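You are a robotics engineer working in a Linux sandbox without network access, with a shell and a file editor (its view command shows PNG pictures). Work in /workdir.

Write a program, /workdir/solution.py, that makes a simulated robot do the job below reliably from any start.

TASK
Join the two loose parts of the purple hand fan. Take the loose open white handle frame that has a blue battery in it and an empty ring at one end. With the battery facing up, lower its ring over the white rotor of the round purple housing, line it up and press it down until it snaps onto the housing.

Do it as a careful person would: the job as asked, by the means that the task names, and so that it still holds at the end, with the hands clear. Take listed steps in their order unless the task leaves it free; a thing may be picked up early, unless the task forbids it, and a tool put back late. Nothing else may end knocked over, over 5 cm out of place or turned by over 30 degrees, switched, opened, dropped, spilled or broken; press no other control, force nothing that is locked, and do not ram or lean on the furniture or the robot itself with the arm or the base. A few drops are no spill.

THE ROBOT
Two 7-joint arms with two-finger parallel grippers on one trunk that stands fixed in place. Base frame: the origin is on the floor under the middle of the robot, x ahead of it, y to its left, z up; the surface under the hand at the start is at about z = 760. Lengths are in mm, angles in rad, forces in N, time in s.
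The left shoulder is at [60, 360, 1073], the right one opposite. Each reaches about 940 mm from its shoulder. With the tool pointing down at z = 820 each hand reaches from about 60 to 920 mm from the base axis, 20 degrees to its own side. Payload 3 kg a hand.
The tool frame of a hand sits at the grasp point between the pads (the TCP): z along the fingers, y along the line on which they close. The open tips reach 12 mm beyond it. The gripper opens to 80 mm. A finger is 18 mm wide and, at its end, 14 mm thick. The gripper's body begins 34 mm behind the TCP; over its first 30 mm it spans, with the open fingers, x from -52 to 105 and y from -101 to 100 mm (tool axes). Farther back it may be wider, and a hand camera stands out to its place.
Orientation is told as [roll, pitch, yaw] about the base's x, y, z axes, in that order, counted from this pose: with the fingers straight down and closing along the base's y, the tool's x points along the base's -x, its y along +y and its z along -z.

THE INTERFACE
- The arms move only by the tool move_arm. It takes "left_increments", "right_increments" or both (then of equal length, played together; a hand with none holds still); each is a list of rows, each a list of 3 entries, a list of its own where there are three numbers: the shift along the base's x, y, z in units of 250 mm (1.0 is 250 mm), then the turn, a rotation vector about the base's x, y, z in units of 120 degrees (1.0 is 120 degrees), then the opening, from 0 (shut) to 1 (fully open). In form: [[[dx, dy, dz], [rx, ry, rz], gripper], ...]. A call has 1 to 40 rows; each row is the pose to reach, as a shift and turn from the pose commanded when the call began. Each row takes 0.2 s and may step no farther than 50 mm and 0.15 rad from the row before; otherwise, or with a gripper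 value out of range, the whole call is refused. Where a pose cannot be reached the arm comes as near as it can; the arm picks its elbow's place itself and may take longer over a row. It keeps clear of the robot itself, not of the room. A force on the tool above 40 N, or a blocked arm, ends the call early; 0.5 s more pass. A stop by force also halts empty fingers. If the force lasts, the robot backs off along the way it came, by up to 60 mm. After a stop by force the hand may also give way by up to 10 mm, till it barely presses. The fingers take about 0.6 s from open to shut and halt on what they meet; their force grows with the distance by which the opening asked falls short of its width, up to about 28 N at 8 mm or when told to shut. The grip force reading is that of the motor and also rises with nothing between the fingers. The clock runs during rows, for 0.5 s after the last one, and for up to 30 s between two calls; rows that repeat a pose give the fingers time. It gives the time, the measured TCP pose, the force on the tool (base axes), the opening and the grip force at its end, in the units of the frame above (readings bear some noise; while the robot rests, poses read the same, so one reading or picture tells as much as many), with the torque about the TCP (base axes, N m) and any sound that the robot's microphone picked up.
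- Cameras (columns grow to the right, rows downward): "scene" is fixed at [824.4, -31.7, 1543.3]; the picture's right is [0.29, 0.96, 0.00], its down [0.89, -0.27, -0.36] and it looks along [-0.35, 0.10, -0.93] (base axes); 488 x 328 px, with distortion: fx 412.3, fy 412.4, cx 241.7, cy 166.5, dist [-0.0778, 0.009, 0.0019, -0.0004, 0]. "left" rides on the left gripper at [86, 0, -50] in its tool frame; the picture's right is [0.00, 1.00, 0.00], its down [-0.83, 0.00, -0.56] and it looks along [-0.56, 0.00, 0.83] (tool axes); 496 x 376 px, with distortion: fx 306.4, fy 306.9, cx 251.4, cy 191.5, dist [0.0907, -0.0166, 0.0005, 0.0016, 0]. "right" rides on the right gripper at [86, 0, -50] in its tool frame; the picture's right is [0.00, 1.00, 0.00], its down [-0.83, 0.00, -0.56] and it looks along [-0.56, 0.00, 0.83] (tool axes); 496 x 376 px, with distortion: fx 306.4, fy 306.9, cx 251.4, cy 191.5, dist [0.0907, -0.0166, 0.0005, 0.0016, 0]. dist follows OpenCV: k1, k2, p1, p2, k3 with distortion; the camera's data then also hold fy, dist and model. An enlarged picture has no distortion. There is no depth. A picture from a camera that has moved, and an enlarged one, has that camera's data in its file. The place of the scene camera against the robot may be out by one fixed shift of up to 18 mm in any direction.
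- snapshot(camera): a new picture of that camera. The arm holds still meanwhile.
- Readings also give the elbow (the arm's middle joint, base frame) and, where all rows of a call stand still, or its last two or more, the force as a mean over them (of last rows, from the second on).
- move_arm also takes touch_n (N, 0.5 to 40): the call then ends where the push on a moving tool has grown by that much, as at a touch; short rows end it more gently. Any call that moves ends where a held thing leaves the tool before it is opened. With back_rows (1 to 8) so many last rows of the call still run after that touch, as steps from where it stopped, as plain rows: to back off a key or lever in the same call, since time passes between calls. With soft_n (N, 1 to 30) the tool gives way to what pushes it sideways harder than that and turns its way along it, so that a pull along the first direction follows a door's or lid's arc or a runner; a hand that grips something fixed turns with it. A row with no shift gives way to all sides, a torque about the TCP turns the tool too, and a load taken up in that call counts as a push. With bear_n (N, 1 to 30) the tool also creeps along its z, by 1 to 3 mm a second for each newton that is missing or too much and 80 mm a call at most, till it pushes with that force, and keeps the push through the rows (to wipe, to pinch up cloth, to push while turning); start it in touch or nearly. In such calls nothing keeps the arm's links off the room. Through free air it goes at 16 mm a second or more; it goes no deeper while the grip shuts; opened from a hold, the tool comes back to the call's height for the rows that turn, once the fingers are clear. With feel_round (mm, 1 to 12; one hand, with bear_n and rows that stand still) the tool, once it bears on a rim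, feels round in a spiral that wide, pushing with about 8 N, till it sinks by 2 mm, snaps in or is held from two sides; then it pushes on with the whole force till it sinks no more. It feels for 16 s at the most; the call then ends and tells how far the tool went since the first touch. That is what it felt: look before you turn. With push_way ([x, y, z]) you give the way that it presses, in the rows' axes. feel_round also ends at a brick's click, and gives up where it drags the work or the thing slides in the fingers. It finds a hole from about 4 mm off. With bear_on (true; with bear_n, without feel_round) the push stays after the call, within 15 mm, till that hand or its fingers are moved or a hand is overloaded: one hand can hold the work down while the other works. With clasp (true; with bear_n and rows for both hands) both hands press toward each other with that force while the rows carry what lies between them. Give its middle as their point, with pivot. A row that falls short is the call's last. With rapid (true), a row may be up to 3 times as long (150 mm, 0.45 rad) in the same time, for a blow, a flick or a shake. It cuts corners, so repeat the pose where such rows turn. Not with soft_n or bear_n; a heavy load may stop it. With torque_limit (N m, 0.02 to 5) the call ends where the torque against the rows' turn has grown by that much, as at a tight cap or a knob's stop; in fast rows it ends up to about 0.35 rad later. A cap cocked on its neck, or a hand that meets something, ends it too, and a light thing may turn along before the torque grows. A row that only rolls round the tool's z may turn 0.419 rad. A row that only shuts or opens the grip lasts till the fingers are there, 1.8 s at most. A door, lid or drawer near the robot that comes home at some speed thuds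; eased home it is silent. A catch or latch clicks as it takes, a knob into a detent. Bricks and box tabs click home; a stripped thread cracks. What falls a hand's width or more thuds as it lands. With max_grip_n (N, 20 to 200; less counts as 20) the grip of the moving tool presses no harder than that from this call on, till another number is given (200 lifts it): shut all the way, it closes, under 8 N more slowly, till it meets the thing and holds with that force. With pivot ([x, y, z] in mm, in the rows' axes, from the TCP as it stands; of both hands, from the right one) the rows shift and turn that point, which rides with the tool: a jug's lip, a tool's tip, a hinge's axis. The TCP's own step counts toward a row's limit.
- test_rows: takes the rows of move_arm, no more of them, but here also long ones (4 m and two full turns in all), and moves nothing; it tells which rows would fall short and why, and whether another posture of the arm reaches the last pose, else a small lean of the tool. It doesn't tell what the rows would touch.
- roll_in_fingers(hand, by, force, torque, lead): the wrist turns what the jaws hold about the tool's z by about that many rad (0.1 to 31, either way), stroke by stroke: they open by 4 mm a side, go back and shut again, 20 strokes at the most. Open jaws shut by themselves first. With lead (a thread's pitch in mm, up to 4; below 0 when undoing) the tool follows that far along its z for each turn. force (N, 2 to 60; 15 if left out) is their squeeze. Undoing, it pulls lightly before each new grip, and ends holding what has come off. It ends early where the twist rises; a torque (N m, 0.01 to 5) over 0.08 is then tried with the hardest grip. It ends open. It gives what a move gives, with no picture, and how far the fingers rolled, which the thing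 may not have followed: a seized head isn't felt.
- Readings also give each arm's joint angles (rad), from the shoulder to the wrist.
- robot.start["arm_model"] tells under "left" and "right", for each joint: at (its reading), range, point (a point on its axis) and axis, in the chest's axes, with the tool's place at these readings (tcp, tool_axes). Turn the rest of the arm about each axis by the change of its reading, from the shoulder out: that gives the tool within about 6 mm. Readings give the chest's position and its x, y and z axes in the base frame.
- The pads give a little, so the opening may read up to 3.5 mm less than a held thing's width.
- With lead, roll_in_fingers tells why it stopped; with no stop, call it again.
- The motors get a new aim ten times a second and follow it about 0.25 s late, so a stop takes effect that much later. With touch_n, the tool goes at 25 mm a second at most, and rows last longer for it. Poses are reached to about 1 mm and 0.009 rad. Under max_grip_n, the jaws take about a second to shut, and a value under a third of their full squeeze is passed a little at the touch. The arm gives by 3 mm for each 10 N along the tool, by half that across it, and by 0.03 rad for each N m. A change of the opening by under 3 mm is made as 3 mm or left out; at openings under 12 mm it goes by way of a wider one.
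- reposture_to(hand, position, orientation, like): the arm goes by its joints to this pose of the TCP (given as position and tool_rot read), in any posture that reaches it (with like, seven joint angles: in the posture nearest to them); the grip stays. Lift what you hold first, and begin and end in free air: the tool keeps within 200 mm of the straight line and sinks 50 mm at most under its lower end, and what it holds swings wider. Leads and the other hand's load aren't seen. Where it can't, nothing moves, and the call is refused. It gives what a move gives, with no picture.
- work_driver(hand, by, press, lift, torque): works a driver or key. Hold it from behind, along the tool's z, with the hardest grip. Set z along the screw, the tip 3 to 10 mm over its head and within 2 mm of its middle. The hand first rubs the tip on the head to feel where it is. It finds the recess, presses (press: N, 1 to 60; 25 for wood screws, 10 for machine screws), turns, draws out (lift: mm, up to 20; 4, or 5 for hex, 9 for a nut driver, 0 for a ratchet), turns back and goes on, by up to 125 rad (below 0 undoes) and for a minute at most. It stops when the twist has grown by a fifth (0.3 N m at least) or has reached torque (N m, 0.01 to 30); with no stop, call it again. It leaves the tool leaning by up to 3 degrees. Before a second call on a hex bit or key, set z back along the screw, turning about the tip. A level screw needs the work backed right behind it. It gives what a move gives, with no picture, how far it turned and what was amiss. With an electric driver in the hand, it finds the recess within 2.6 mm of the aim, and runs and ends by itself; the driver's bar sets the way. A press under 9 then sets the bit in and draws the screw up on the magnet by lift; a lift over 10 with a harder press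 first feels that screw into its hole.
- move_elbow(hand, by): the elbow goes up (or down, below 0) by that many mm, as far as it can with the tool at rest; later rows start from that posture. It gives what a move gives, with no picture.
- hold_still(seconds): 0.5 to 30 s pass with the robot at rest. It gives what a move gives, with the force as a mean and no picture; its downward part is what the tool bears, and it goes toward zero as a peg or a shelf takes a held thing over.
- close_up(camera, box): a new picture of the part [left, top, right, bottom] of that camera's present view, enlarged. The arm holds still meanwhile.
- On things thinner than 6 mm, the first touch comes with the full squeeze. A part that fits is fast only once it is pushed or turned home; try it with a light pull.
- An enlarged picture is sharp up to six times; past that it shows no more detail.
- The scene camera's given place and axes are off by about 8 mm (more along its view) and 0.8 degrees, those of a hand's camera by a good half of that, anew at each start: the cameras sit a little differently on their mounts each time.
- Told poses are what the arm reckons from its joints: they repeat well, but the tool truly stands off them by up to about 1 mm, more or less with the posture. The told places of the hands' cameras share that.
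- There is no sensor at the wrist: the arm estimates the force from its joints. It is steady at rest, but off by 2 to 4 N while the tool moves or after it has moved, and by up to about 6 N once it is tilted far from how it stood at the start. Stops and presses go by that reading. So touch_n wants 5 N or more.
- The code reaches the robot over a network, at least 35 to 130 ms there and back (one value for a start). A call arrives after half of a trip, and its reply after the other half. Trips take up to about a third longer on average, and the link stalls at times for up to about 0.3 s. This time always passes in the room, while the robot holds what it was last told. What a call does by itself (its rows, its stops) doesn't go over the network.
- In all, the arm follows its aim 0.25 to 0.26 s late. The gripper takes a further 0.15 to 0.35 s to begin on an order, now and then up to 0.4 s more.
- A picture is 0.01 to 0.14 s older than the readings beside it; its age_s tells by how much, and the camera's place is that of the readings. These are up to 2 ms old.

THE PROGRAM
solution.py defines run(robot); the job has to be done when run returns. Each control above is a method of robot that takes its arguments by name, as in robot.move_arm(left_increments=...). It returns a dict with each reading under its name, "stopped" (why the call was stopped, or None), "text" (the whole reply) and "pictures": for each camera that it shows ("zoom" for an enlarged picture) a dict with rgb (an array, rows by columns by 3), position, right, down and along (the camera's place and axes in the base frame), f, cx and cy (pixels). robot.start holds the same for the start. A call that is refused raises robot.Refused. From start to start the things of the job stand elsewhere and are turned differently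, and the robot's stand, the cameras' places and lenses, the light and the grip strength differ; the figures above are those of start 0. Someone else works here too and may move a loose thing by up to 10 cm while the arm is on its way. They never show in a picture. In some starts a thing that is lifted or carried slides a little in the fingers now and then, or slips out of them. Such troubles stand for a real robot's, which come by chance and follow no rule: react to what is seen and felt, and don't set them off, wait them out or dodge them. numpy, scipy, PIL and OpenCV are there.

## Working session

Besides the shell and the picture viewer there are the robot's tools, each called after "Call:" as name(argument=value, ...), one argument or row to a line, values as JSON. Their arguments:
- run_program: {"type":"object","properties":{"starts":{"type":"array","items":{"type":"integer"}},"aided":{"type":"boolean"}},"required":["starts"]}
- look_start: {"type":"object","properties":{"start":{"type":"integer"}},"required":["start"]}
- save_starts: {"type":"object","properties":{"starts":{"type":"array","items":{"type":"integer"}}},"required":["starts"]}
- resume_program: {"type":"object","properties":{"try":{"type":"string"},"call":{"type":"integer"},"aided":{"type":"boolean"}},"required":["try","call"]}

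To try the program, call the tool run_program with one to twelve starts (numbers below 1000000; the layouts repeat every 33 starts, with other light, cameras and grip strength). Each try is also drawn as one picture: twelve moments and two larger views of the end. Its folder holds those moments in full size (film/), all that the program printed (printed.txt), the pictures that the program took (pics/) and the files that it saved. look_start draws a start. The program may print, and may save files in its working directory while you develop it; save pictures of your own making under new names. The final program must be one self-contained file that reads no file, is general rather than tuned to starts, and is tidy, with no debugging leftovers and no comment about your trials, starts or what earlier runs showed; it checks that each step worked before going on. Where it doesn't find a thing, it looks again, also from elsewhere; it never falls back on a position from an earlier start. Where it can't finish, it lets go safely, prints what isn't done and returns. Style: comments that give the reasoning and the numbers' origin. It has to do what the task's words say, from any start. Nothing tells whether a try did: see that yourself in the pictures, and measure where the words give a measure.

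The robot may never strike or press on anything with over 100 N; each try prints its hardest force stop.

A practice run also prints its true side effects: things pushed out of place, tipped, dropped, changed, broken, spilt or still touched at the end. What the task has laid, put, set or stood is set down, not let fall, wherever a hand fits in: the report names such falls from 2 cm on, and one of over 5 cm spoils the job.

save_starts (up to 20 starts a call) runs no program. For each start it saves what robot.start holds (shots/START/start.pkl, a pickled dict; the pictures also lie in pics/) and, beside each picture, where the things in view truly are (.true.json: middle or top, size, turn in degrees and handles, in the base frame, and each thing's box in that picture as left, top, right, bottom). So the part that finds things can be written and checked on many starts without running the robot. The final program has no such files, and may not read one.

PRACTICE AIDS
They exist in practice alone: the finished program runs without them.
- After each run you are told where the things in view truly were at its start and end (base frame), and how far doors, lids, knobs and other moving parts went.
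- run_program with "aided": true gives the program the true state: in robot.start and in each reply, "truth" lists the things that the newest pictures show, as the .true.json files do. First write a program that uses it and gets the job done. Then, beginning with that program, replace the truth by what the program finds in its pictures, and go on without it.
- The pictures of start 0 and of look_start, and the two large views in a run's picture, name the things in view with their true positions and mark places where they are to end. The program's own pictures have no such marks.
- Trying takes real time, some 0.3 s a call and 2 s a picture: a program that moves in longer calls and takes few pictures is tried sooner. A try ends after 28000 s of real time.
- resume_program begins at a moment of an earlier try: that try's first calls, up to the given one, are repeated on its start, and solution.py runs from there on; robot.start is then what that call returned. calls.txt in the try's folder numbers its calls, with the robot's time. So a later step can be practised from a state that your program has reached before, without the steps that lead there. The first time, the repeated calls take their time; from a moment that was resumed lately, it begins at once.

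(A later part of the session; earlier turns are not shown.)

```bash
cd /workdir; cat dev/src/p1_view.py dev/src/p2_coarse.py
```

```text
"""Join a hand fan's handle frame to its motor housing.

The program looks, plans and acts in a loop, so that it starts afresh from what it sees
whenever a part has been moved or has slipped. Lengths are mm, angles rad, forces N.
"""
from collections import namedtuple
from contextlib import suppress

import cv2
import numpy as np
from scipy import ndimage
from scipy.spatial.transform import Rotation

RAD = np.radians
UP = np.array([0., 0., 1.])
TABLE_Z = 760.0                   # as told; the pictures refine it

# Housing, measured from enlarged pictures. Its x axis points out through the notch in its
# wall, in which the frame's handle comes to lie.
RIM_IN, RIM_OUT, RIM_Z = 27.2, 29.5, 26.0
NOTCH_HALF, SILL_Z = RAD(40), 13.0    # half the notch's width, and the wall's height in it
ROTOR_R, ROTOR_Z = 20.5, 45.0
PLATE_WAY = RAD(-59)              # a cooling plate hangs on short leads on this side

# Frame, measured likewise. Its origin is under the ring's middle, x runs along the handle.
RING_IN, RING_STEP, RING_OUT = 23.2, 26.0, 27.1
RING_FOOT, LEDGE_Z, RING_Z = 8.3, 14.0, 16.6
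WALL_IN, WALL_OUT, WALL_Z = 15.2, 16.7, 13.0
TAIL, BALANCE_AT = 130.5, 78.0
BATTERY_FROM, BATTERY_MIDDLE, BATTERY_TO, BATTERY_Z = 53.5, 86.0, 118.5, 21.0

Pose = namedtuple("Pose", "p R")  # a place and its axes (the columns of R)


class Trouble(Exception):
    """A step did not go as planned: look again and plan anew."""


class OutOfSight(Trouble):
    """No hand can bring its camera over a place."""


class DeadEnd(Trouble):
    """What was seen leaves no way to finish the job."""


def turn(axis, angle):
    return Rotation.from_rotvec(np.eye(3)["xyz".index(axis)] * angle).as_matrix()


def way(angle):
    return np.array([np.cos(angle), np.sin(angle), 0.])


def wrap(angle):
    return (angle + np.pi) % (2 * np.pi) - np.pi


def heading(pose):
    return np.arctan2(pose.R[1, 0], pose.R[0, 0])


def pitch_of(pose):
    return np.arcsin(-pose.R[2, 0])


def place(pose, points):
    return pose.p + np.asarray(points, float) @ pose.R.T


def chain(a, b):
    return Pose(place(a, b.p), a.R @ b.R)


def inverse(a):
    return Pose(-a.p @ a.R, a.R.T)


def circle(r, z, angles=np.linspace(0, 2 * np.pi, 48, endpoint=False)):
    return np.stack([r * np.cos(angles), r * np.sin(angles), np.full(len(angles), z)], -1)


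def block(xs, ys, zs):
    return np.array([[x, y, z] for x in xs for y in ys for z in zs], float)


def ramp(value, low, high):
    return np.clip((value - low) / (high - low), 0, 1)


# ------------------------------------------------------------------------------- pictures

class View:
    """A picture and its camera, whose axes are the picture's right, down and along."""

    def __init__(self, picture, side=None):
        self.side = side
        self.rgb = picture["rgb"].astype(np.float32)
        self.focal = np.array([picture["f"], picture.get("fy", picture["f"])])
        self.middle = np.array([picture["cx"], picture["cy"]])
        self.dist = picture.get("dist", np.zeros(5))
        axes = [picture[name] for name in ("right", "down", "along")]
        self.told = self.camera = Pose(np.array(picture["position"], float), np.array(axes, float).T)
        self.clear = np.ones(self.rgb.shape[:2], np.float32)

    def project(self, points):
        q = (np.asarray(points) - self.camera.p) @ self.camera.R
        # Points behind the camera are pushed far off the picture.
        xy = np.clip(q[..., :2] / np.maximum(q[..., 2:], 1e-3), -1.5, 1.5)
        x, y = xy[..., 0], xy[..., 1]
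        k1, k2, p1, p2, k3 = self.dist
        r2 = x * x + y * y
        gain = 1 + r2 * (k1 + r2 * (k2 + r2 * k3))
        bent = np.stack([x * gain + 2 * p1 * x * y + p2 * (r2 + 2 * x * x),
                         y * gain + 2 * p2 * x * y + p1 * (r2 + 2 * y * y)], -1)
        return self.middle + self.focal * bent

    @staticmethod
    def sample(image, pixels):
        return cv2.remap(image, pixels.astype(np.float32), None, cv2.INTER_LINEAR)

    def sees(self, points):
        return self.sample(self.clear, self.project(points)[None])[0] > 0.99

    def lay_flat(self, grid, image=None):
        """The picture's colours at a grid of points, and where they are known."""
        pixels = self.project(grid)
        return (self.sample(self.rgb if image is None else image, pixels),
                self.sample(self.clear, pixels) > 0.99)

    def outline(self, points):
        """Mask of what a convex body with these corners covers."""
        mask = np.zeros(self.clear.shape, np.uint8)
        cv2.fillConvexPoly(mask, cv2.convexHull(np.round(self.project(points)).astype(np.int32)), 1)
        return mask > 0

    def hide_fingers(self, tool, gap):
        for side in (1, -1):
            finger = block([-14, 12], side * (gap / 2 + np.array([-2, 34])), [-34, 15])
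            self.clear[self.outline(place(tool, finger))] = 0

    def hide_frame(self, frame):
        def disc(r, heights):
            return self.outline(place(frame, np.concatenate([circle(r, z) for z in heights])))
        hole = disc(RING_IN - 0.5, [RING_FOOT]) & disc(RING_IN - 0.5, [RING_Z])
        self.clear[disc(RING_OUT + 0.6, [RING_FOOT, RING_Z]) & ~hole] = 0
        self.clear[self.outline(place(frame, block([20, TAIL], [-18, 18], [0, WALL_Z])))] = 0


def level_grid(middle, half, cell, z):
    """Points of a level rectangle; rows go along y, columns along x."""
    half = np.broadcast_to(half, 2)
    x, y = np.meshgrid(*(m + np.arange(-h, h + cell / 2, cell) for m, h in zip(middle, half)))
    return np.stack([x, y, np.full_like(x, z)], -1)


def tints(rgb):
    """Log ratios red/green and blue/green: light and shade leave them alone."""
    logs = np.log(rgb + 8)
    return logs[..., 0] - logs[..., 1], logs[..., 2] - logs[..., 1]
# ------------------------------------------------------------- rough search, seen from above

SEARCH_CELL = 2.0


def around(image, radius):
    """For every cell, the image's values at 16 places on a circle round it."""
    shifts = circle(radius / SEARCH_CELL, 0, np.arange(16) * np.pi / 8)
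    return np.array([cv2.warpAffine(image, np.array([[1, 0, -x], [0, 1, -y]]), image.shape[::-1])
                     for x, y, _ in shifts])


def blur(image, mm):
    return cv2.GaussianBlur(image, (0, 0), mm / SEARCH_CELL)


def peaks(score, least):
    """The best cells, each at least 20 mm from a better one."""
    found = []
    score = score.copy()
    while len(found) < 8 and score.max() > least:
        row, column = np.unravel_index(score.argmax(), score.shape)
        found.append((float(score[row, column]), (row, column)))
        cv2.circle(score, (int(column), int(row)), int(20 / SEARCH_CELL), 0, -1)
    return found


def housing_guesses(view, middle, half, table):
    """(score, pose) of white rotors that stand in a darker, purple ring on the green mat."""
    lift = 32                                     # between the rim and the rotor's top
    grid = level_grid(middle, half, SEARCH_CELL, table + lift)
    rgb, known = view.lay_flat(grid)
    rgb *= known[..., None]
    light = rgb.mean(-1)
    red, blue = tints(rgb)
    core, core_red, core_blue = blur(light, 7) + 1, blur(red, 7), blur(blue, 7)
    gap = 1 - np.sort(around(light, 23), 0)[11] / core
    beyond = 1 - np.sort(around(light, 37), 0)[11] / core
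    # Colours are judged against the rotor's, which cancels the camera's cast.
    bluer = around(blue, 25).mean(0) - core_blue
    redder = around(red, 25).mean(0) - core_red
    green = np.minimum(core_red - around(red, 44) - 0.12, core_blue - around(blue, 44) + 0.05)
    mat = np.sort(green, 0)[10]
    score = (np.clip(gap, 0, 1) * ramp(beyond, 0.1, 0.3) * ramp(bluer, 0, 0.12)
             * ramp(redder, -0.25, -0.08) * ramp(mat, -0.06, 0.02) * ramp(core, 70, 140)
             * ramp(-np.hypot(core_red, core_blue), -0.35, -0.2))
    return [(value, Pose(grid[at] - lift * UP, np.eye(3))) for value, at in peaks(score, 0.03)]


def blueness(rgb):
    """About 1.5 on the battery, near 0 on white and purple, below 0 on the mat."""
    red, blue = tints(rgb)
    return np.minimum(blue - red, 3 * blue)


def frame_guesses(view, middle, half, table):
    """(score, pose) of white rings with green inside that have a blue battery beside them."""
    grid = level_grid(middle, half, SEARCH_CELL, table + RING_Z)
    rgb, known = view.lay_flat(grid)
    rgb *= known[..., None]
    light = rgb.mean(-1)
    red, blue = tints(rgb)
    darker = np.maximum(blur(light, 7), around(light, 34))
    contrast = np.clip(1 - darker / (around(light, 25) + 1), -0.1, 0.5).mean(0)
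    score = contrast * ramp(-blur(red + blue, 7), 0.05, 0.2)

    angles = RAD(np.arange(0, 360, 2))
    along = np.arange(BATTERY_FROM + 6, BATTERY_TO - 5, 4)
    strips = [block(along, ys, [0]) for ys in ([-5, 0, 5], [-17, -15], [15, 17])]
    guesses = []
    for value, at in peaks(score, 0.15):
        lines = [grid[at] + np.array([strip @ turn("z", a).T for a in angles]) for strip in strips]
        core, left, right = (blueness(view.lay_flat(points)[0]).mean(1) for points in lines)
        battery = core - np.maximum(np.maximum(left, right), 0)
        k = battery.argmax()
        if battery[k] > 0.25:
            guesses.append((value * ramp(battery[k], 0, 0.8),
                            Pose(grid[at] - RING_Z * UP, turn("z", angles[k]))))
    return sorted(guesses, key=lambda guess: -guess[0])


def frame_by_battery(view, last, half, table):
    """A frame within half of its last pose, found by its blue bar however it leans; or None.

    Gives the pose as if it lay flat and, in case it stands on its side, the side (+1 or -1 along
    y) to which its floor faces. That is where the white wall shows beside the bar.
    """
    middle = place(last, [BATTERY_MIDDLE, 0, 0])
    grid = level_grid(middle, half, 1, table + BATTERY_Z)
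    rgb, known = view.lay_flat(grid)
    blue = blueness(rgb) * known
    bars = []
    # The ground beyond the table is blue as well, but paler.
    for least in (0.5, 0.8, 1.1, 1.4):
        mask = cv2.morphologyEx((blue > least).astype(np.uint8), cv2.MORPH_CLOSE, np.ones((3, 3)))
        mask = cv2.morphologyEx(mask, cv2.MORPH_OPEN, np.ones((3, 3)))
        for outline in cv2.findContours(mask, cv2.RETR_LIST, cv2.CHAIN_APPROX_SIMPLE)[0]:
            centre, (a, b), angle = cv2.minAreaRect(outline)
            if 52 < max(a, b) < 75 and 3 < min(a, b) < 28 and cv2.contourArea(outline) > 0.65 * a * b:
                bars.append((grid[0, 0] + [*centre, 0], min(a, b), RAD(angle + 90 * (b > a))))
        if bars:
            break
    else:
        return None
    centre, width, angle = min(bars, key=lambda bar: np.linalg.norm(bar[0] - middle))
    # A fall turns the frame by less than a quarter turn, which tells ring from tail.
    bar = Pose(centre, turn("z", heading(last) + wrap(2 * (angle - heading(last))) / 2))
    beside = block(np.arange(-30, 31, 3), width / 2 + np.array([3, 5, 7]), [0])
    side = max((1, -1), key=lambda k: view.lay_flat(place(bar, k * beside)[None])[0].min(-1).mean())
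    origin = [-BATTERY_MIDDLE, side * max(BATTERY_Z - width - 2, 0) / 2, -BATTERY_Z]
    return Pose(place(bar, origin), bar.R), side
```

```bash
cd /workdir; cat dev/src/p7_job.py
```

```text
# ----------------------------------------------------------------------------------- the job

Survey = namedtuple("Survey", "middle views")
RING_MIDDLE = np.array([0, 0, RING_FOOT])
ATTEMPTS = 10


def rubbing(stance, width):
    """A level spiral out from the stance, and back."""
    return [stance._replace(p=stance.p + width * k * way(13 * k)) for k in np.linspace(0.35, 1, 14)] + [stance]


class Job:
    def __init__(self, robot):
        self.robot = robot
        self.arms = [Arm(robot, "left"), Arm(robot, "right")]
        self.mounts = Mounts()
        self.surveys, self.map, self.plan = [], None, None
        self.housing = self.frame = None      # where they were last seen
        self.taken_from = None                # where the frame last lay well
        self.home = None                      # the housing before this program moved it
        self.doubt = 0                        # how far the housing may be from there
        self.hold = None                      # how the frame is or was last held
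        self.in_hand = None                   # while it is held: its pose in that tool's axes
        self.tips = [0.]                      # and by how much it may have tipped from that pose
        self.ring_is_on = False               # whether the ring has come down onto the housing
        self.astray = False                   # whether the frame may have fallen and lie anyhow
        self.parked = set()

    @property
    def table(self):
        return self.mounts.table

    @property
    def snapped(self):
        return any(arm.heard_snap for arm in self.arms)

    def carried(self):
        return chain(self.hold.arm.tool, self.in_hand)

    def load(self):
        """The undersides of the hand and the held frame, in the tool's axes."""
        frame = place(self.in_hand, FOOTPRINT)
        return np.concatenate([hand_points(2 * WALL_OUT)] + [frame @ turn("y", tip) for tip in self.tips])

    def planner(self):
        return Planner(self.arms, self.map, self.housing, self.frame)

    # ---- moving

    def park(self, arm):
        if arm not in self.parked:
            angle = RAD(20) * np.sign(arm.shoulder[1])
            rest = Stance(arm.shoulder * [1, 1, 0] + 550 * way(angle) + (self.table + 270) * UP, angle, 0.)
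            if arm.move(*arm.route(arm.unwound(rest), self.table + 200), opening=80.) or arm.is_twisted():
                arm.reposture(rest)
            self.parked.add(arm)

    def go(self, arm, stance, opening=80., sequel=None):
        """Take an empty hand to the stance, over everything on the table."""
        self.park(self.arms[arm is self.arms[0]])
        self.parked.discard(arm)
        arm.travel(arm.unwound(stance, sequel), self.table + TALLEST + 40, opening=opening)

    def step(self, arm, *stances, **options):
        stop = arm.move(*stances, **options)
        if stop:
            raise Trouble(f"the {arm.side} arm was stopped: {stop}")

    def set_fingers(self, arm, opening):
        arm.play([arm.aim] * 5, opening)

    # ---- looking

    def picture(self, arm):
        view = View(self.robot.snapshot(camera=arm.side)["pictures"][arm.side], arm.side)
        self.mounts.correct(view).hide_fingers(arm.tool, arm.read("finger_gap"))
        return view

    def close_up(self, arm, point, size):
        """An enlarged picture that reaches about size mm to each side of the point."""
        whole = View(self.robot.start["pictures"][arm.side], arm.side)
        whole.told = chain(arm.tool, Pose(CAMERA_AT, CAMERA_AXES))
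        limits = np.array(whole.clear.shape[::-1])
        half = np.minimum(size * pixels_per_mm(self.mounts.correct(whole), point) / limits[1], 0.5) * limits
        middle = np.clip(whole.project(point), half, limits - half)
        box = [int(v) for v in np.r_[middle - half, middle + half]]
        view = View(self.robot.close_up(camera=arm.side, box=box)["pictures"]["zoom"], arm.side)
        self.mounts.correct(view).hide_fingers(arm.tool, arm.read("finger_gap"))
        return view

    def look_through_ring(self):
        """Measure how the frame sits in the fingers; returns the view with the frame masked."""
        arm = self.hold.arm
        view = self.picture(arm)
        fit = fit_held_frame(view, self.carried())
        if fit is None:
            self.tips = RAD([-45, -20, 0, 20, 45])      # tipped any farther, it meets the gripper
            raise Trouble("the ring is not where the hand should hold it")
        self.in_hand = chain(inverse(arm.tool), fit.pose)
        view.hide_frame(fit.pose)
        return view

    def viewpoint(self, arms, point, distance, pitches, other_yaw=None):
        """The easiest (arm, stance) that looks at the point; if it can, well apart from other_yaw."""
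        options = []
        for arm in arms:
            for angle in RAD(np.arange(0, 360, 15)):
                for k, pitch in enumerate(pitches):
                    stance = arm.unwound(looking_at(point, distance, angle, pitch))
                    cost = 3 * k + 0.3 * abs(stance.yaw - arm.aim.yaw) + np.linalg.norm(point - arm.shoulder) / 100
                    if other_yaw is not None:
                        cost += 15 * max(RAD(75) - abs(wrap(angle - other_yaw)), 0)
                    options.append((cost + 2 * arm.strain(stance), arm, stance))
        cost, arm, stance = min(options, key=lambda option: option[0])
        if not np.isfinite(cost):
            raise OutOfSight("no hand can look there")
        return arm, stance

    def survey(self, spot, reuse=90):
        """Three pictures from 400 mm above the spot, 60 mm apart, unless some near it are at hand."""
        spot = np.r_[spot[:2], self.table]
        for survey in self.surveys:
            if np.linalg.norm(survey.middle - spot) < reuse:
                return survey
        arm, stance = self.viewpoint(self.arms, spot, 400, [CAMERA_SLANT, RAD(20)])
        self.go(arm, stance)
        views = [self.picture(arm)]
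        for side in (1, -1):
            self.step(arm, stance._replace(p=stance.p - 60 * way(arm.azimuth(stance.p) + side * np.pi / 4)))
            views.append(self.picture(arm))
        self.surveys.append(Survey(spot, views))
        return self.surveys[-1]

    def spots(self, last, guesser, offset):
        """Where to look for a part: where it was, where the scene camera has it, then all over."""
        if last is not None:
            yield place(last, offset)
        for fresh in (False, True):
            if fresh:
                for arm in self.arms:
                    self.park(arm)
            scene = (self.robot.snapshot(camera="scene") if fresh else self.robot.start)["pictures"]["scene"]
            for _, guess in guesser(View(scene), (650, 0), (400, 800), self.table)[:2]:
                yield place(guess, offset)
        for y in (-150, 150, -450, 450):
            for x in (780, 550):
                yield np.array([x, y, self.table])

    def guesses(self, last, guesser, offset):
        """Likely poses of a part, from the hand cameras' surveys of one spot after another."""
        tried = []
        for spot in self.spots(last, guesser, offset):
            try:
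                survey = self.survey(spot)
            except OutOfSight:
                continue
            if not any(survey is other for other in tried):
                tried.append(survey)
                view = self.mounts.correct(survey.views[0])
                yield from (guess for score, guess in guesser(view, survey.middle, 240, self.table)[:2] if score > 0.1)

    def inspect_housing(self, guess, arms):
        """From straight above, where the notch shows, and then from another side."""
        point = guess.p + RIM_Z * UP
        arm, stance = self.viewpoint(arms, point, 165, [CAMERA_SLANT, RAD(24)])
        self.go(arm, stance)
        first = self.close_up(arm, point, 55)
        fit = fit_housing(first, guess, self.mounts.margin(arm.side) + 2, False)
        if fit is None:
            return None
        self.go(*self.viewpoint([arm], point, 165, [RAD(10), RAD(22), CAMERA_SLANT], stance.yaw))
        second = self.close_up(arm, point, 55)
        again = fit_housing(second, fit.pose, self.mounts.margin(arm.side), True)
        return again and self.mounts.learn([first, second], [fit.pose, again.pose], RIM_Z)

    def find_housing(self):
        last = self.housing
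        for guess in self.guesses(last, housing_guesses, [0, 0, 0]):
            found = self.inspect_housing(guess, self.arms)
            if found:
                off = last and chain(inverse(last), found)
                if last is None or np.linalg.norm(off.p) > 12 or abs(heading(off)) > RAD(12):
                    self.home = found
                self.doubt = 0
                return found
        raise DeadEnd("the purple housing was not found")

    def find_frame(self):
        for guess in self.guesses(self.frame, frame_guesses, [50, 0, 0]):
            return guess
        self.astray = self.frame is not None
        raise DeadEnd("the frame was not found lying with its battery up")

    def draw_map(self):
        surveys = [[self.mounts.correct(view) for view in survey.views] for survey in self.surveys]
        self.map = TableMap(surveys, self.table, self.housing, self.frame)

    def look_round(self):
        self.surveys = []
        self.housing = self.find_housing()
        self.frame = self.taken_from = self.find_frame()
        # Each part needs the map all round it.
        for point in (self.housing.p, place(self.frame, [50, 0, 0])):
            with suppress(OutOfSight):
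                self.survey(point)
        self.draw_map()
        # Whatever the map does not show counts as tall, and the hand needs 150 mm round the housing.
        distances = np.linalg.norm(self.map.unknown - self.housing.p, axis=1)
        if (distances < 150).any():
            with suppress(OutOfSight):
                self.survey(self.map.unknown[distances.argmin()], reuse=0)
            self.draw_map()

    # ---- acting

    def shift_housing(self, shift):
        """Make room for the handle, hardly lifting, so that the cooling plate stays flat."""
        arm = shift.arm
        if not self.mounts.knows(arm.side) and not self.inspect_housing(self.housing, [arm]):
            raise Trouble("the housing has been moved")
        self.go(arm, shift.grip._replace(p=shift.grip.p + 75 * UP + 20 * way(shift.grip.yaw)), WIDE, shift.grip)
        fit = fit_housing(self.picture(arm), self.housing, 4, True)
        if fit is None:
            raise Trouble("the housing has been moved")
        slip = (fit.pose.p - self.housing.p) * [1, 1, 0]
        turns = arm.aim.yaw - shift.grip.yaw
        path = [Stance(s.p + slip, s.yaw + turns, s.pitch) for s in shift.path]
        self.step(arm, path[0].raised(36))
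        self.step(arm, path[0], stride=6, touch_n=10)
        self.set_fingers(arm, 0.)
        try:
            if abs(arm.read("finger_gap") - 2 * RIM_OUT) > 4:
                raise Trouble("the fingers did not close on the housing")
            self.step(arm, *[s.raised(3) for s in path], path[-1], stride=4, touch_n=15)
        finally:
            self.set_fingers(arm, WIDE)
            self.housing = Pose(np.r_[arm.tool.p[:2], self.table], turn("z", arm.aim.yaw - path[0].yaw) @ self.housing.R)
        self.step(arm, arm.aim.raised(40), stride=10)
        found = self.inspect_housing(self.housing, [arm])
        if found is None:
            raise Trouble("the housing is not where it was put")
        self.housing = found

    def pick_frame(self, hold):
        arm = hold.arm
        views, poses = [], []
        grip = holding(self.frame, hold)
        if not self.mounts.knows(arm.side):
            self.go(*self.viewpoint([arm], place(self.frame, [40, 0, RING_Z]), 200,
                                    [CAMERA_SLANT, RAD(20), RAD(5)], grip.yaw))
            views.append(self.picture(arm))
        # From here, and leaning a little more, the whole ring is in view.
        above = holding(self.frame, Hold(arm, min(hold.lean + RAD(12), LEANS.max()), GRIP_AT)).raised(75)
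        self.go(arm, arm.within_reach(above), sequel=grip)
        views.append(self.picture(arm))
        for view in views:
            fit = fit_frame(view, self.frame, self.mounts.margin(arm.side), 0)
            if fit is None:
                self.astray = True
                raise Trouble("the frame has been moved")
            poses.append(fit.pose)
        self.frame = self.taken_from = self.mounts.learn(views, poses, RING_Z)
        self.take_frame(hold)

    def take_frame(self, hold):
        arm = hold.arm
        grip = arm.facing(holding(self.frame, hold))
        self.step(arm, grip.raised(70), opening=NARROW)
        self.step(arm, grip.raised(25))
        if arm.move(grip, stride=6, touch_n=8) or arm.read("ft_force")[2] > 4:
            if arm.tool.p[2] > grip.p[2] + 3:
                raise Trouble("a finger came down on something")
            self.step(arm, arm.aim.raised(2.5))       # the jaws must not scrape over the table
        self.set_fingers(arm, 0.)
        if abs(arm.read("finger_gap") - 2 * WALL_OUT) > 2.5:
            self.set_fingers(arm, NARROW)
            self.astray = True
            raise Trouble("the fingers did not close on the frame")
        self.hold, self.in_hand, self.tips = hold, chain(inverse(arm.tool), self.frame), [0.]

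    def aim_for(self, goal):
        """The stance that brings the held frame to the goal, making up for the arm's present lag."""
        arm, now = self.hold.arm, self.carried()
        aim = Stance(arm.aim.p, arm.aim.yaw + wrap(heading(goal) - heading(now)),
                     arm.aim.pitch + pitch_of(goal) - pitch_of(now))
        ring = place(self.in_hand, RING_MIDDLE)
        wanted = place(arm.aim.pose, ring) + place(goal, RING_MIDDLE) - place(now, RING_MIDDLE)
        return aim._replace(p=wanted - aim.pose.R @ ring)

    def carry(self, goal):
        """Take the frame to a stance, as low as its way allows, so that a slip does no harm."""
        arm = self.hold.arm
        goal = arm.unwound(goal)
        start, *route = self.planner().route(arm, goal, self.in_hand)
        route = [start] + [arm.within_reach(s) for s in route]
        points = np.array([place(s.pose, self.load()) for s in route])
        # 7 mm over what the map shows, over things too flat for it to show, and over a lost housing.
        unseen = self.table + (ROTOR_Z if self.doubt else 7)
        lifts = 7 + np.maximum(self.map.obstacles(8, housing=self.housing)(points), unseen - points[..., 2].min(1))
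        route = [s.raised(mm) for s, mm in zip(route, ndimage.maximum_filter1d(lifts, 3))]
        self.step(arm, *route, goal, stride=18)

    def let_go(self):
        arm = self.hold.arm
        self.frame, self.in_hand = self.carried(), None
        self.set_fingers(arm, NARROW)
        self.step(arm, arm.aim.raised(35), stride=8)

    def put_frame_down(self, spot):
        """A frame that has tipped in the fingers is levelled again by the table."""
        arm = self.hold.arm
        down = holding(spot, self.hold)
        self.carry(down.raised(self.table + 14 - place(down.pose, self.load())[:, 2].min()))
        arm.move(arm.facing(down).raised(-1), stride=3, touch_n=12)
        self.let_go()
        self.frame = spot

    def ring_to(self, height):
        """The stance that has the ring level at this height over the housing."""
        arm = self.hold.arm
        stance = self.aim_for(lifted(self.housing, height))
        if not LEANS.min() - RAD(4) < stance.pitch < LEANS.max() + RAD(4) or not arm.reaches(stance):
            raise Trouble("the frame has tipped too far in the fingers")
        return stance

    def see_housing(self, view):
        fit = fit_housing(view, self.housing, 2, True) or fit_housing(view, self.housing, 7, True)
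        if fit:
            self.housing = standing(fit.pose, self.table)
        return bool(fit)

    def line_up(self):
        """Ring and housing are measured in one picture, so the camera's own errors cancel."""
        arm = self.hold.arm
        if not self.see_housing(self.look_through_ring()):
            # The ring may hide the rim: go to where the rim shows through it.
            ring = place(self.carried(), RING_MIDDLE)
            sight = ring - place(arm.tool, CAMERA_AT)
            wanted = self.housing.p + RIM_Z * UP + sight * (HOVER_Z + RING_Z - RIM_Z) / sight[2]
            self.step(arm, arm.aim._replace(p=arm.aim.p + wanted - ring), stride=15)
            if not self.see_housing(self.look_through_ring()):
                self.doubt = 100
                raise Trouble("the housing has been moved")
        for _ in range(4):
            off = chain(inverse(self.housing), self.carried())
            if np.hypot(*off.p[:2]) < 1.5 and abs(heading(off)) < RAD(1.5) and abs(pitch_of(off)) < RAD(2):
                return
            self.step(arm, self.ring_to(HOVER_Z), stride=15)
            self.see_housing(self.look_through_ring())
        raise Trouble("the ring does not stay over the housing")

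    def lower_ring(self):
        """Down over the rotor, to just above the rim."""
        arm = self.hold.arm
        self.line_up()
        if self.map.obstacles(2)(place(self.ring_to(SEAT_Z).pose, hand_points(NARROW))) > 0:
            raise Trouble("held like this, the frame leaves the hand no room")
        for height in (HOVER_Z - 6, SEAT_Z + 14, SEAT_Z + 9, SEAT_Z + 6):
            self.step(arm, self.ring_to(height), stride=5, touch_n=8)

    def seat_ring(self):
        """The fit is closer than the arm's aim, so the ring is rubbed round till it drops in."""
        arm = self.hold.arm
        self.ring_is_on = True
        for width in (0, 2.2, 3):
            # Aiming 1 mm too low makes the arm push with 5 to 10 N; more would tip the frame.
            if arm.move(self.ring_to(SEAT_Z - 1), stride=1.5, touch_n=18) is None and width:
                self.step(arm, *rubbing(arm.aim, width))
            self.look_through_ring()
            # Lying on the rim, the ring stands 2.5 to 3 mm higher than in its seat.
            if place(self.carried(), [RING_IN, 0, 0])[2] < self.table + SEAT_Z + 1.7:
                break
        self.let_go()

    def see_frame_on_housing(self, arm):
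        """Let go, the frame rests on the sill and with its tail on the table, 7 degrees off level."""
        guess = nudge(lifted(self.housing, SEAT_Z), np.array([0, 0, 0, 0, RAD(7), 0]), np.array([RIM_OUT, 0, 0]))
        point = place(guess, [20, 0, RING_Z])
        stance = looking_at(point, 170, heading(guess), RAD(20))
        if not np.isfinite(arm.strain(stance)):
            _, stance = self.viewpoint([arm], point, 170, [CAMERA_SLANT, RAD(20)])
        up = np.array([SEAT_Z * UP, np.zeros(3)])
        for shift in (3, 7):
            self.go(arm, stance)
            view = self.picture(arm)
            fit = fit_frame(view, guess, shift, RAD(6), past_rotor(view, self.housing, FRAME_EDGES + up) - up)
            if fit:
                self.frame = fit.pose
                self.housing = standing(Pose(place(fit.pose, RING_MIDDLE), fit.pose.R), self.table)
                return
            _, stance = self.viewpoint([arm], point, 170, [CAMERA_SLANT, RAD(20)], stance.yaw)
        raise Trouble("the frame is not seen on the housing")

    def press_ring(self):
        """Press on the ring itself with both fingertips; pushed by its handle, it only tips."""
        self.ring_is_on, self.astray = False, True      # unless it snaps in, it has to be set anew
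        arm = self.plan.press.arm
        self.see_frame_on_housing(arm)
        stance = pressing(self.housing, self.plan.press)
        self.go(arm, stance.raised(25), NARROW, stance)
        stance = arm.facing(stance)
        self.step(arm, stance.raised(9), stride=8, touch_n=10)
        arm.move(stance.raised(-25), stride=1.5, touch_n=24)      # the catches take at about 18 N
        self.step(arm, stance.raised(30), stride=8)
        if not self.snapped:
            raise Trouble("the ring did not snap in")
        self.see_frame_on_housing(arm)

    def housing_comes_along(self):
        """Lift the frame by 8 mm: the rotor keeps its place in the picture only if it rises too."""
        arm = self.hold.arm
        before = self.picture(arm)
        self.step(arm, arm.aim.raised(8), stride=2)
        after = self.picture(arm)
        rotor = level_grid(self.housing.p, 14, 0.5, self.table + ROTOR_Z - 5)
        lift = after.camera.p - before.camera.p
        (was, stayed, rose), known = zip(before.lay_flat(rotor), after.lay_flat(rotor), after.lay_flat(rotor + lift))
        known = np.all(known, 0)
        return np.abs(rose - was)[known].sum() < np.abs(stayed - was)[known].sum()

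    def lay_frame_flat(self, hold, floor_side):
        """Take a frame that leans on something, or stands on its side, to a bare spot."""
        arm = hold.arm
        grip = holding(self.frame, hold)
        self.go(arm, grip.raised(55), 62., grip)
        arm.move(arm.facing(grip), stride=5, touch_n=8)
        self.set_fingers(arm, 0.)
        self.hold, self.in_hand, self.tips = hold, chain(inverse(arm.tool), self.frame), RAD([-12, 0, 12])
        gap, down = arm.read("finger_gap"), arm.aim
        if not BATTERY_Z - 6 < gap < 2 * WALL_OUT + 8:
            self.let_go()
            raise Trouble("the fingers did not close on the fallen frame")
        if np.linalg.norm(self.frame.p - self.housing.p) < 12:
            if self.housing_comes_along():        # then the ring sticks in it and needs only the press
                self.step(arm, down, stride=2)
                self.ring_is_on = True
                return self.let_go()
            self.step(arm, down.raised(ROTOR_Z), stride=4)
        spot, _ = self.planner().resting_place(self.frame, RIM_OUT + 25, [(0, hold)])
        spot = spot or self.taken_from
        if gap > BATTERY_Z + 5:
            return self.put_frame_down(spot)
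        # On its side it is pushed over by its upper wall, and falls 22 mm toward its floor.
        across = floor_side * spot.R[:, 1]
        self.put_frame_down(Pose(spot.p - 22 * across, spot.R))
        beside = arm.aim.raised(-11)
        self.step(arm, beside, beside._replace(p=beside.p + 46 * across), stride=4, touch_n=10)
        self.frame = spot

    def lies_flat(self, view):
        """Whether the frame lies flat where its battery was seen, its ring at either end."""
        for pose in (self.frame, nudge(self.frame, np.array([0, 0, 0, 0, 0, np.pi]), BATTERY_MIDDLE * way(0))):
            fit = fit_frame(view, pose, self.mounts.margin(view.side), RAD(9))
            if fit:
                self.frame = standing(fit.pose, self.table)
                return fit.pose.R[2, 2] > np.cos(RAD(4)) and fit.pose.p[2] < self.table + SEAT_Z / 2
        return False

    def recover_frame(self):
        """See how a fallen frame lies, until it lies flat or with its ring in the housing."""
        for _ in range(4):
            survey = self.survey(place(self.frame, [BATTERY_MIDDLE, 0, 0]), reuse=0)
            sightings = (frame_by_battery(view, self.frame, 200, self.table) for view in survey.views)
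            self.frame, _ = next(filter(None, sightings), (self.frame, 0))
            hold = self.planner().rescue_hold()
            if hold is None:
                break
            arm = hold.arm
            self.go(*self.viewpoint([arm], place(self.frame, [BATTERY_MIDDLE, 0, BATTERY_Z]), 230, [CAMERA_SLANT]))
            view = self.picture(arm)
            sighting = frame_by_battery(view, self.frame, 70, self.table)
            if sighting is None:
                break
            self.frame, floor_side = sighting
            if self.lies_flat(view):
                break
            self.lay_frame_flat(hold, floor_side)
            if self.ring_is_on:
                break
        self.astray = False

    def pass_frame_on(self, planner):
        """Lay the frame where a hand that can set it on the housing can take it."""
        spot, hold = planner.resting_place(self.frame, RIM_OUT + 15, planner.picking_holds()[:6],
                                           planner.seating_holds(self.housing)[:6])
        if spot is None:
            raise DeadEnd("the frame cannot be brought into reach of the hand that has to set it")
        self.pick_frame(hold)
        self.put_frame_down(spot)

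    def make_ready(self):
        """Bring both parts to where one hand can join them."""
        for _ in range(5):
            planner = self.planner()
            plan = self.plan = planner.plan(self.home)
            if plan is None:
                raise DeadEnd("there is no room or reach to set the frame on the housing")
            if plan.shift:
                self.shift_housing(plan.shift)
            elif not plan.direct:
                self.pass_frame_on(planner)
            else:
                return
        raise Trouble("the parts do not come to lie as planned")

    def attempt(self):
        if self.astray and not self.ring_is_on:
            self.recover_frame()
        if not self.ring_is_on:
            self.look_round()
            self.make_ready()
            self.pick_frame(self.plan.hold)
            self.carry(self.ring_to(HOVER_Z))
            self.lower_ring()
            self.seat_ring()
        self.press_ring()

    def lay_frame_aside(self):
        arm = self.hold.arm
        if arm.read("finger_gap") < BATTERY_Z - 6:
            self.frame, self.in_hand, self.astray = self.carried(), None, True
        elif self.ring_is_on:
            self.let_go()
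        else:
            spot, _ = self.planner().resting_place(self.carried(), RIM_OUT + 15 + self.doubt, [(0, self.hold)])
            self.put_frame_down(spot or self.taken_from)

    def clear_hands(self):
        """Lay down a frame that is still held, and lift both hands off the table's things."""
        for _ in range(3):
            try:
                if self.in_hand:
                    self.lay_frame_aside()
            except Trouble as reason:
                print(f"While laying the frame down: {reason}.")
        if self.in_hand:
            arm = self.hold.arm
            arm.move(arm.aim.raised(self.table - arm.aim.p[2]), stride=3, touch_n=8)
            self.frame, self.in_hand, self.astray = self.carried(), None, True
            self.set_fingers(arm, NARROW)
        for arm in self.arms:
            if arm.aim.p[2] < self.table + TALLEST + 30:
                arm.move(arm.aim.raised(self.table + TALLEST + 40 - arm.aim.p[2]), stride=15)
            if arm.is_twisted():
                self.park(arm)


def run(robot):
    job = Job(robot)
    troubles = []

    def try_to(step, *arguments):
        try:
            step(*arguments)
        except (Trouble, robot.Refused) as trouble:
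            print(f"Trouble: {trouble}.")
            troubles.append(trouble)

    for _ in range(ATTEMPTS):
        try_to(job.attempt)
        try_to(job.clear_hands)
        # One dead end may come from a poor look; a second one is believed.
        if job.snapped or sum(isinstance(trouble, DeadEnd) for trouble in troubles) > 1:
            break
    for arm in job.arms:
        try_to(job.park, arm)
    print("The frame is snapped onto the housing." if job.snapped else
          "Not done: the frame is not snapped onto the housing.")
```

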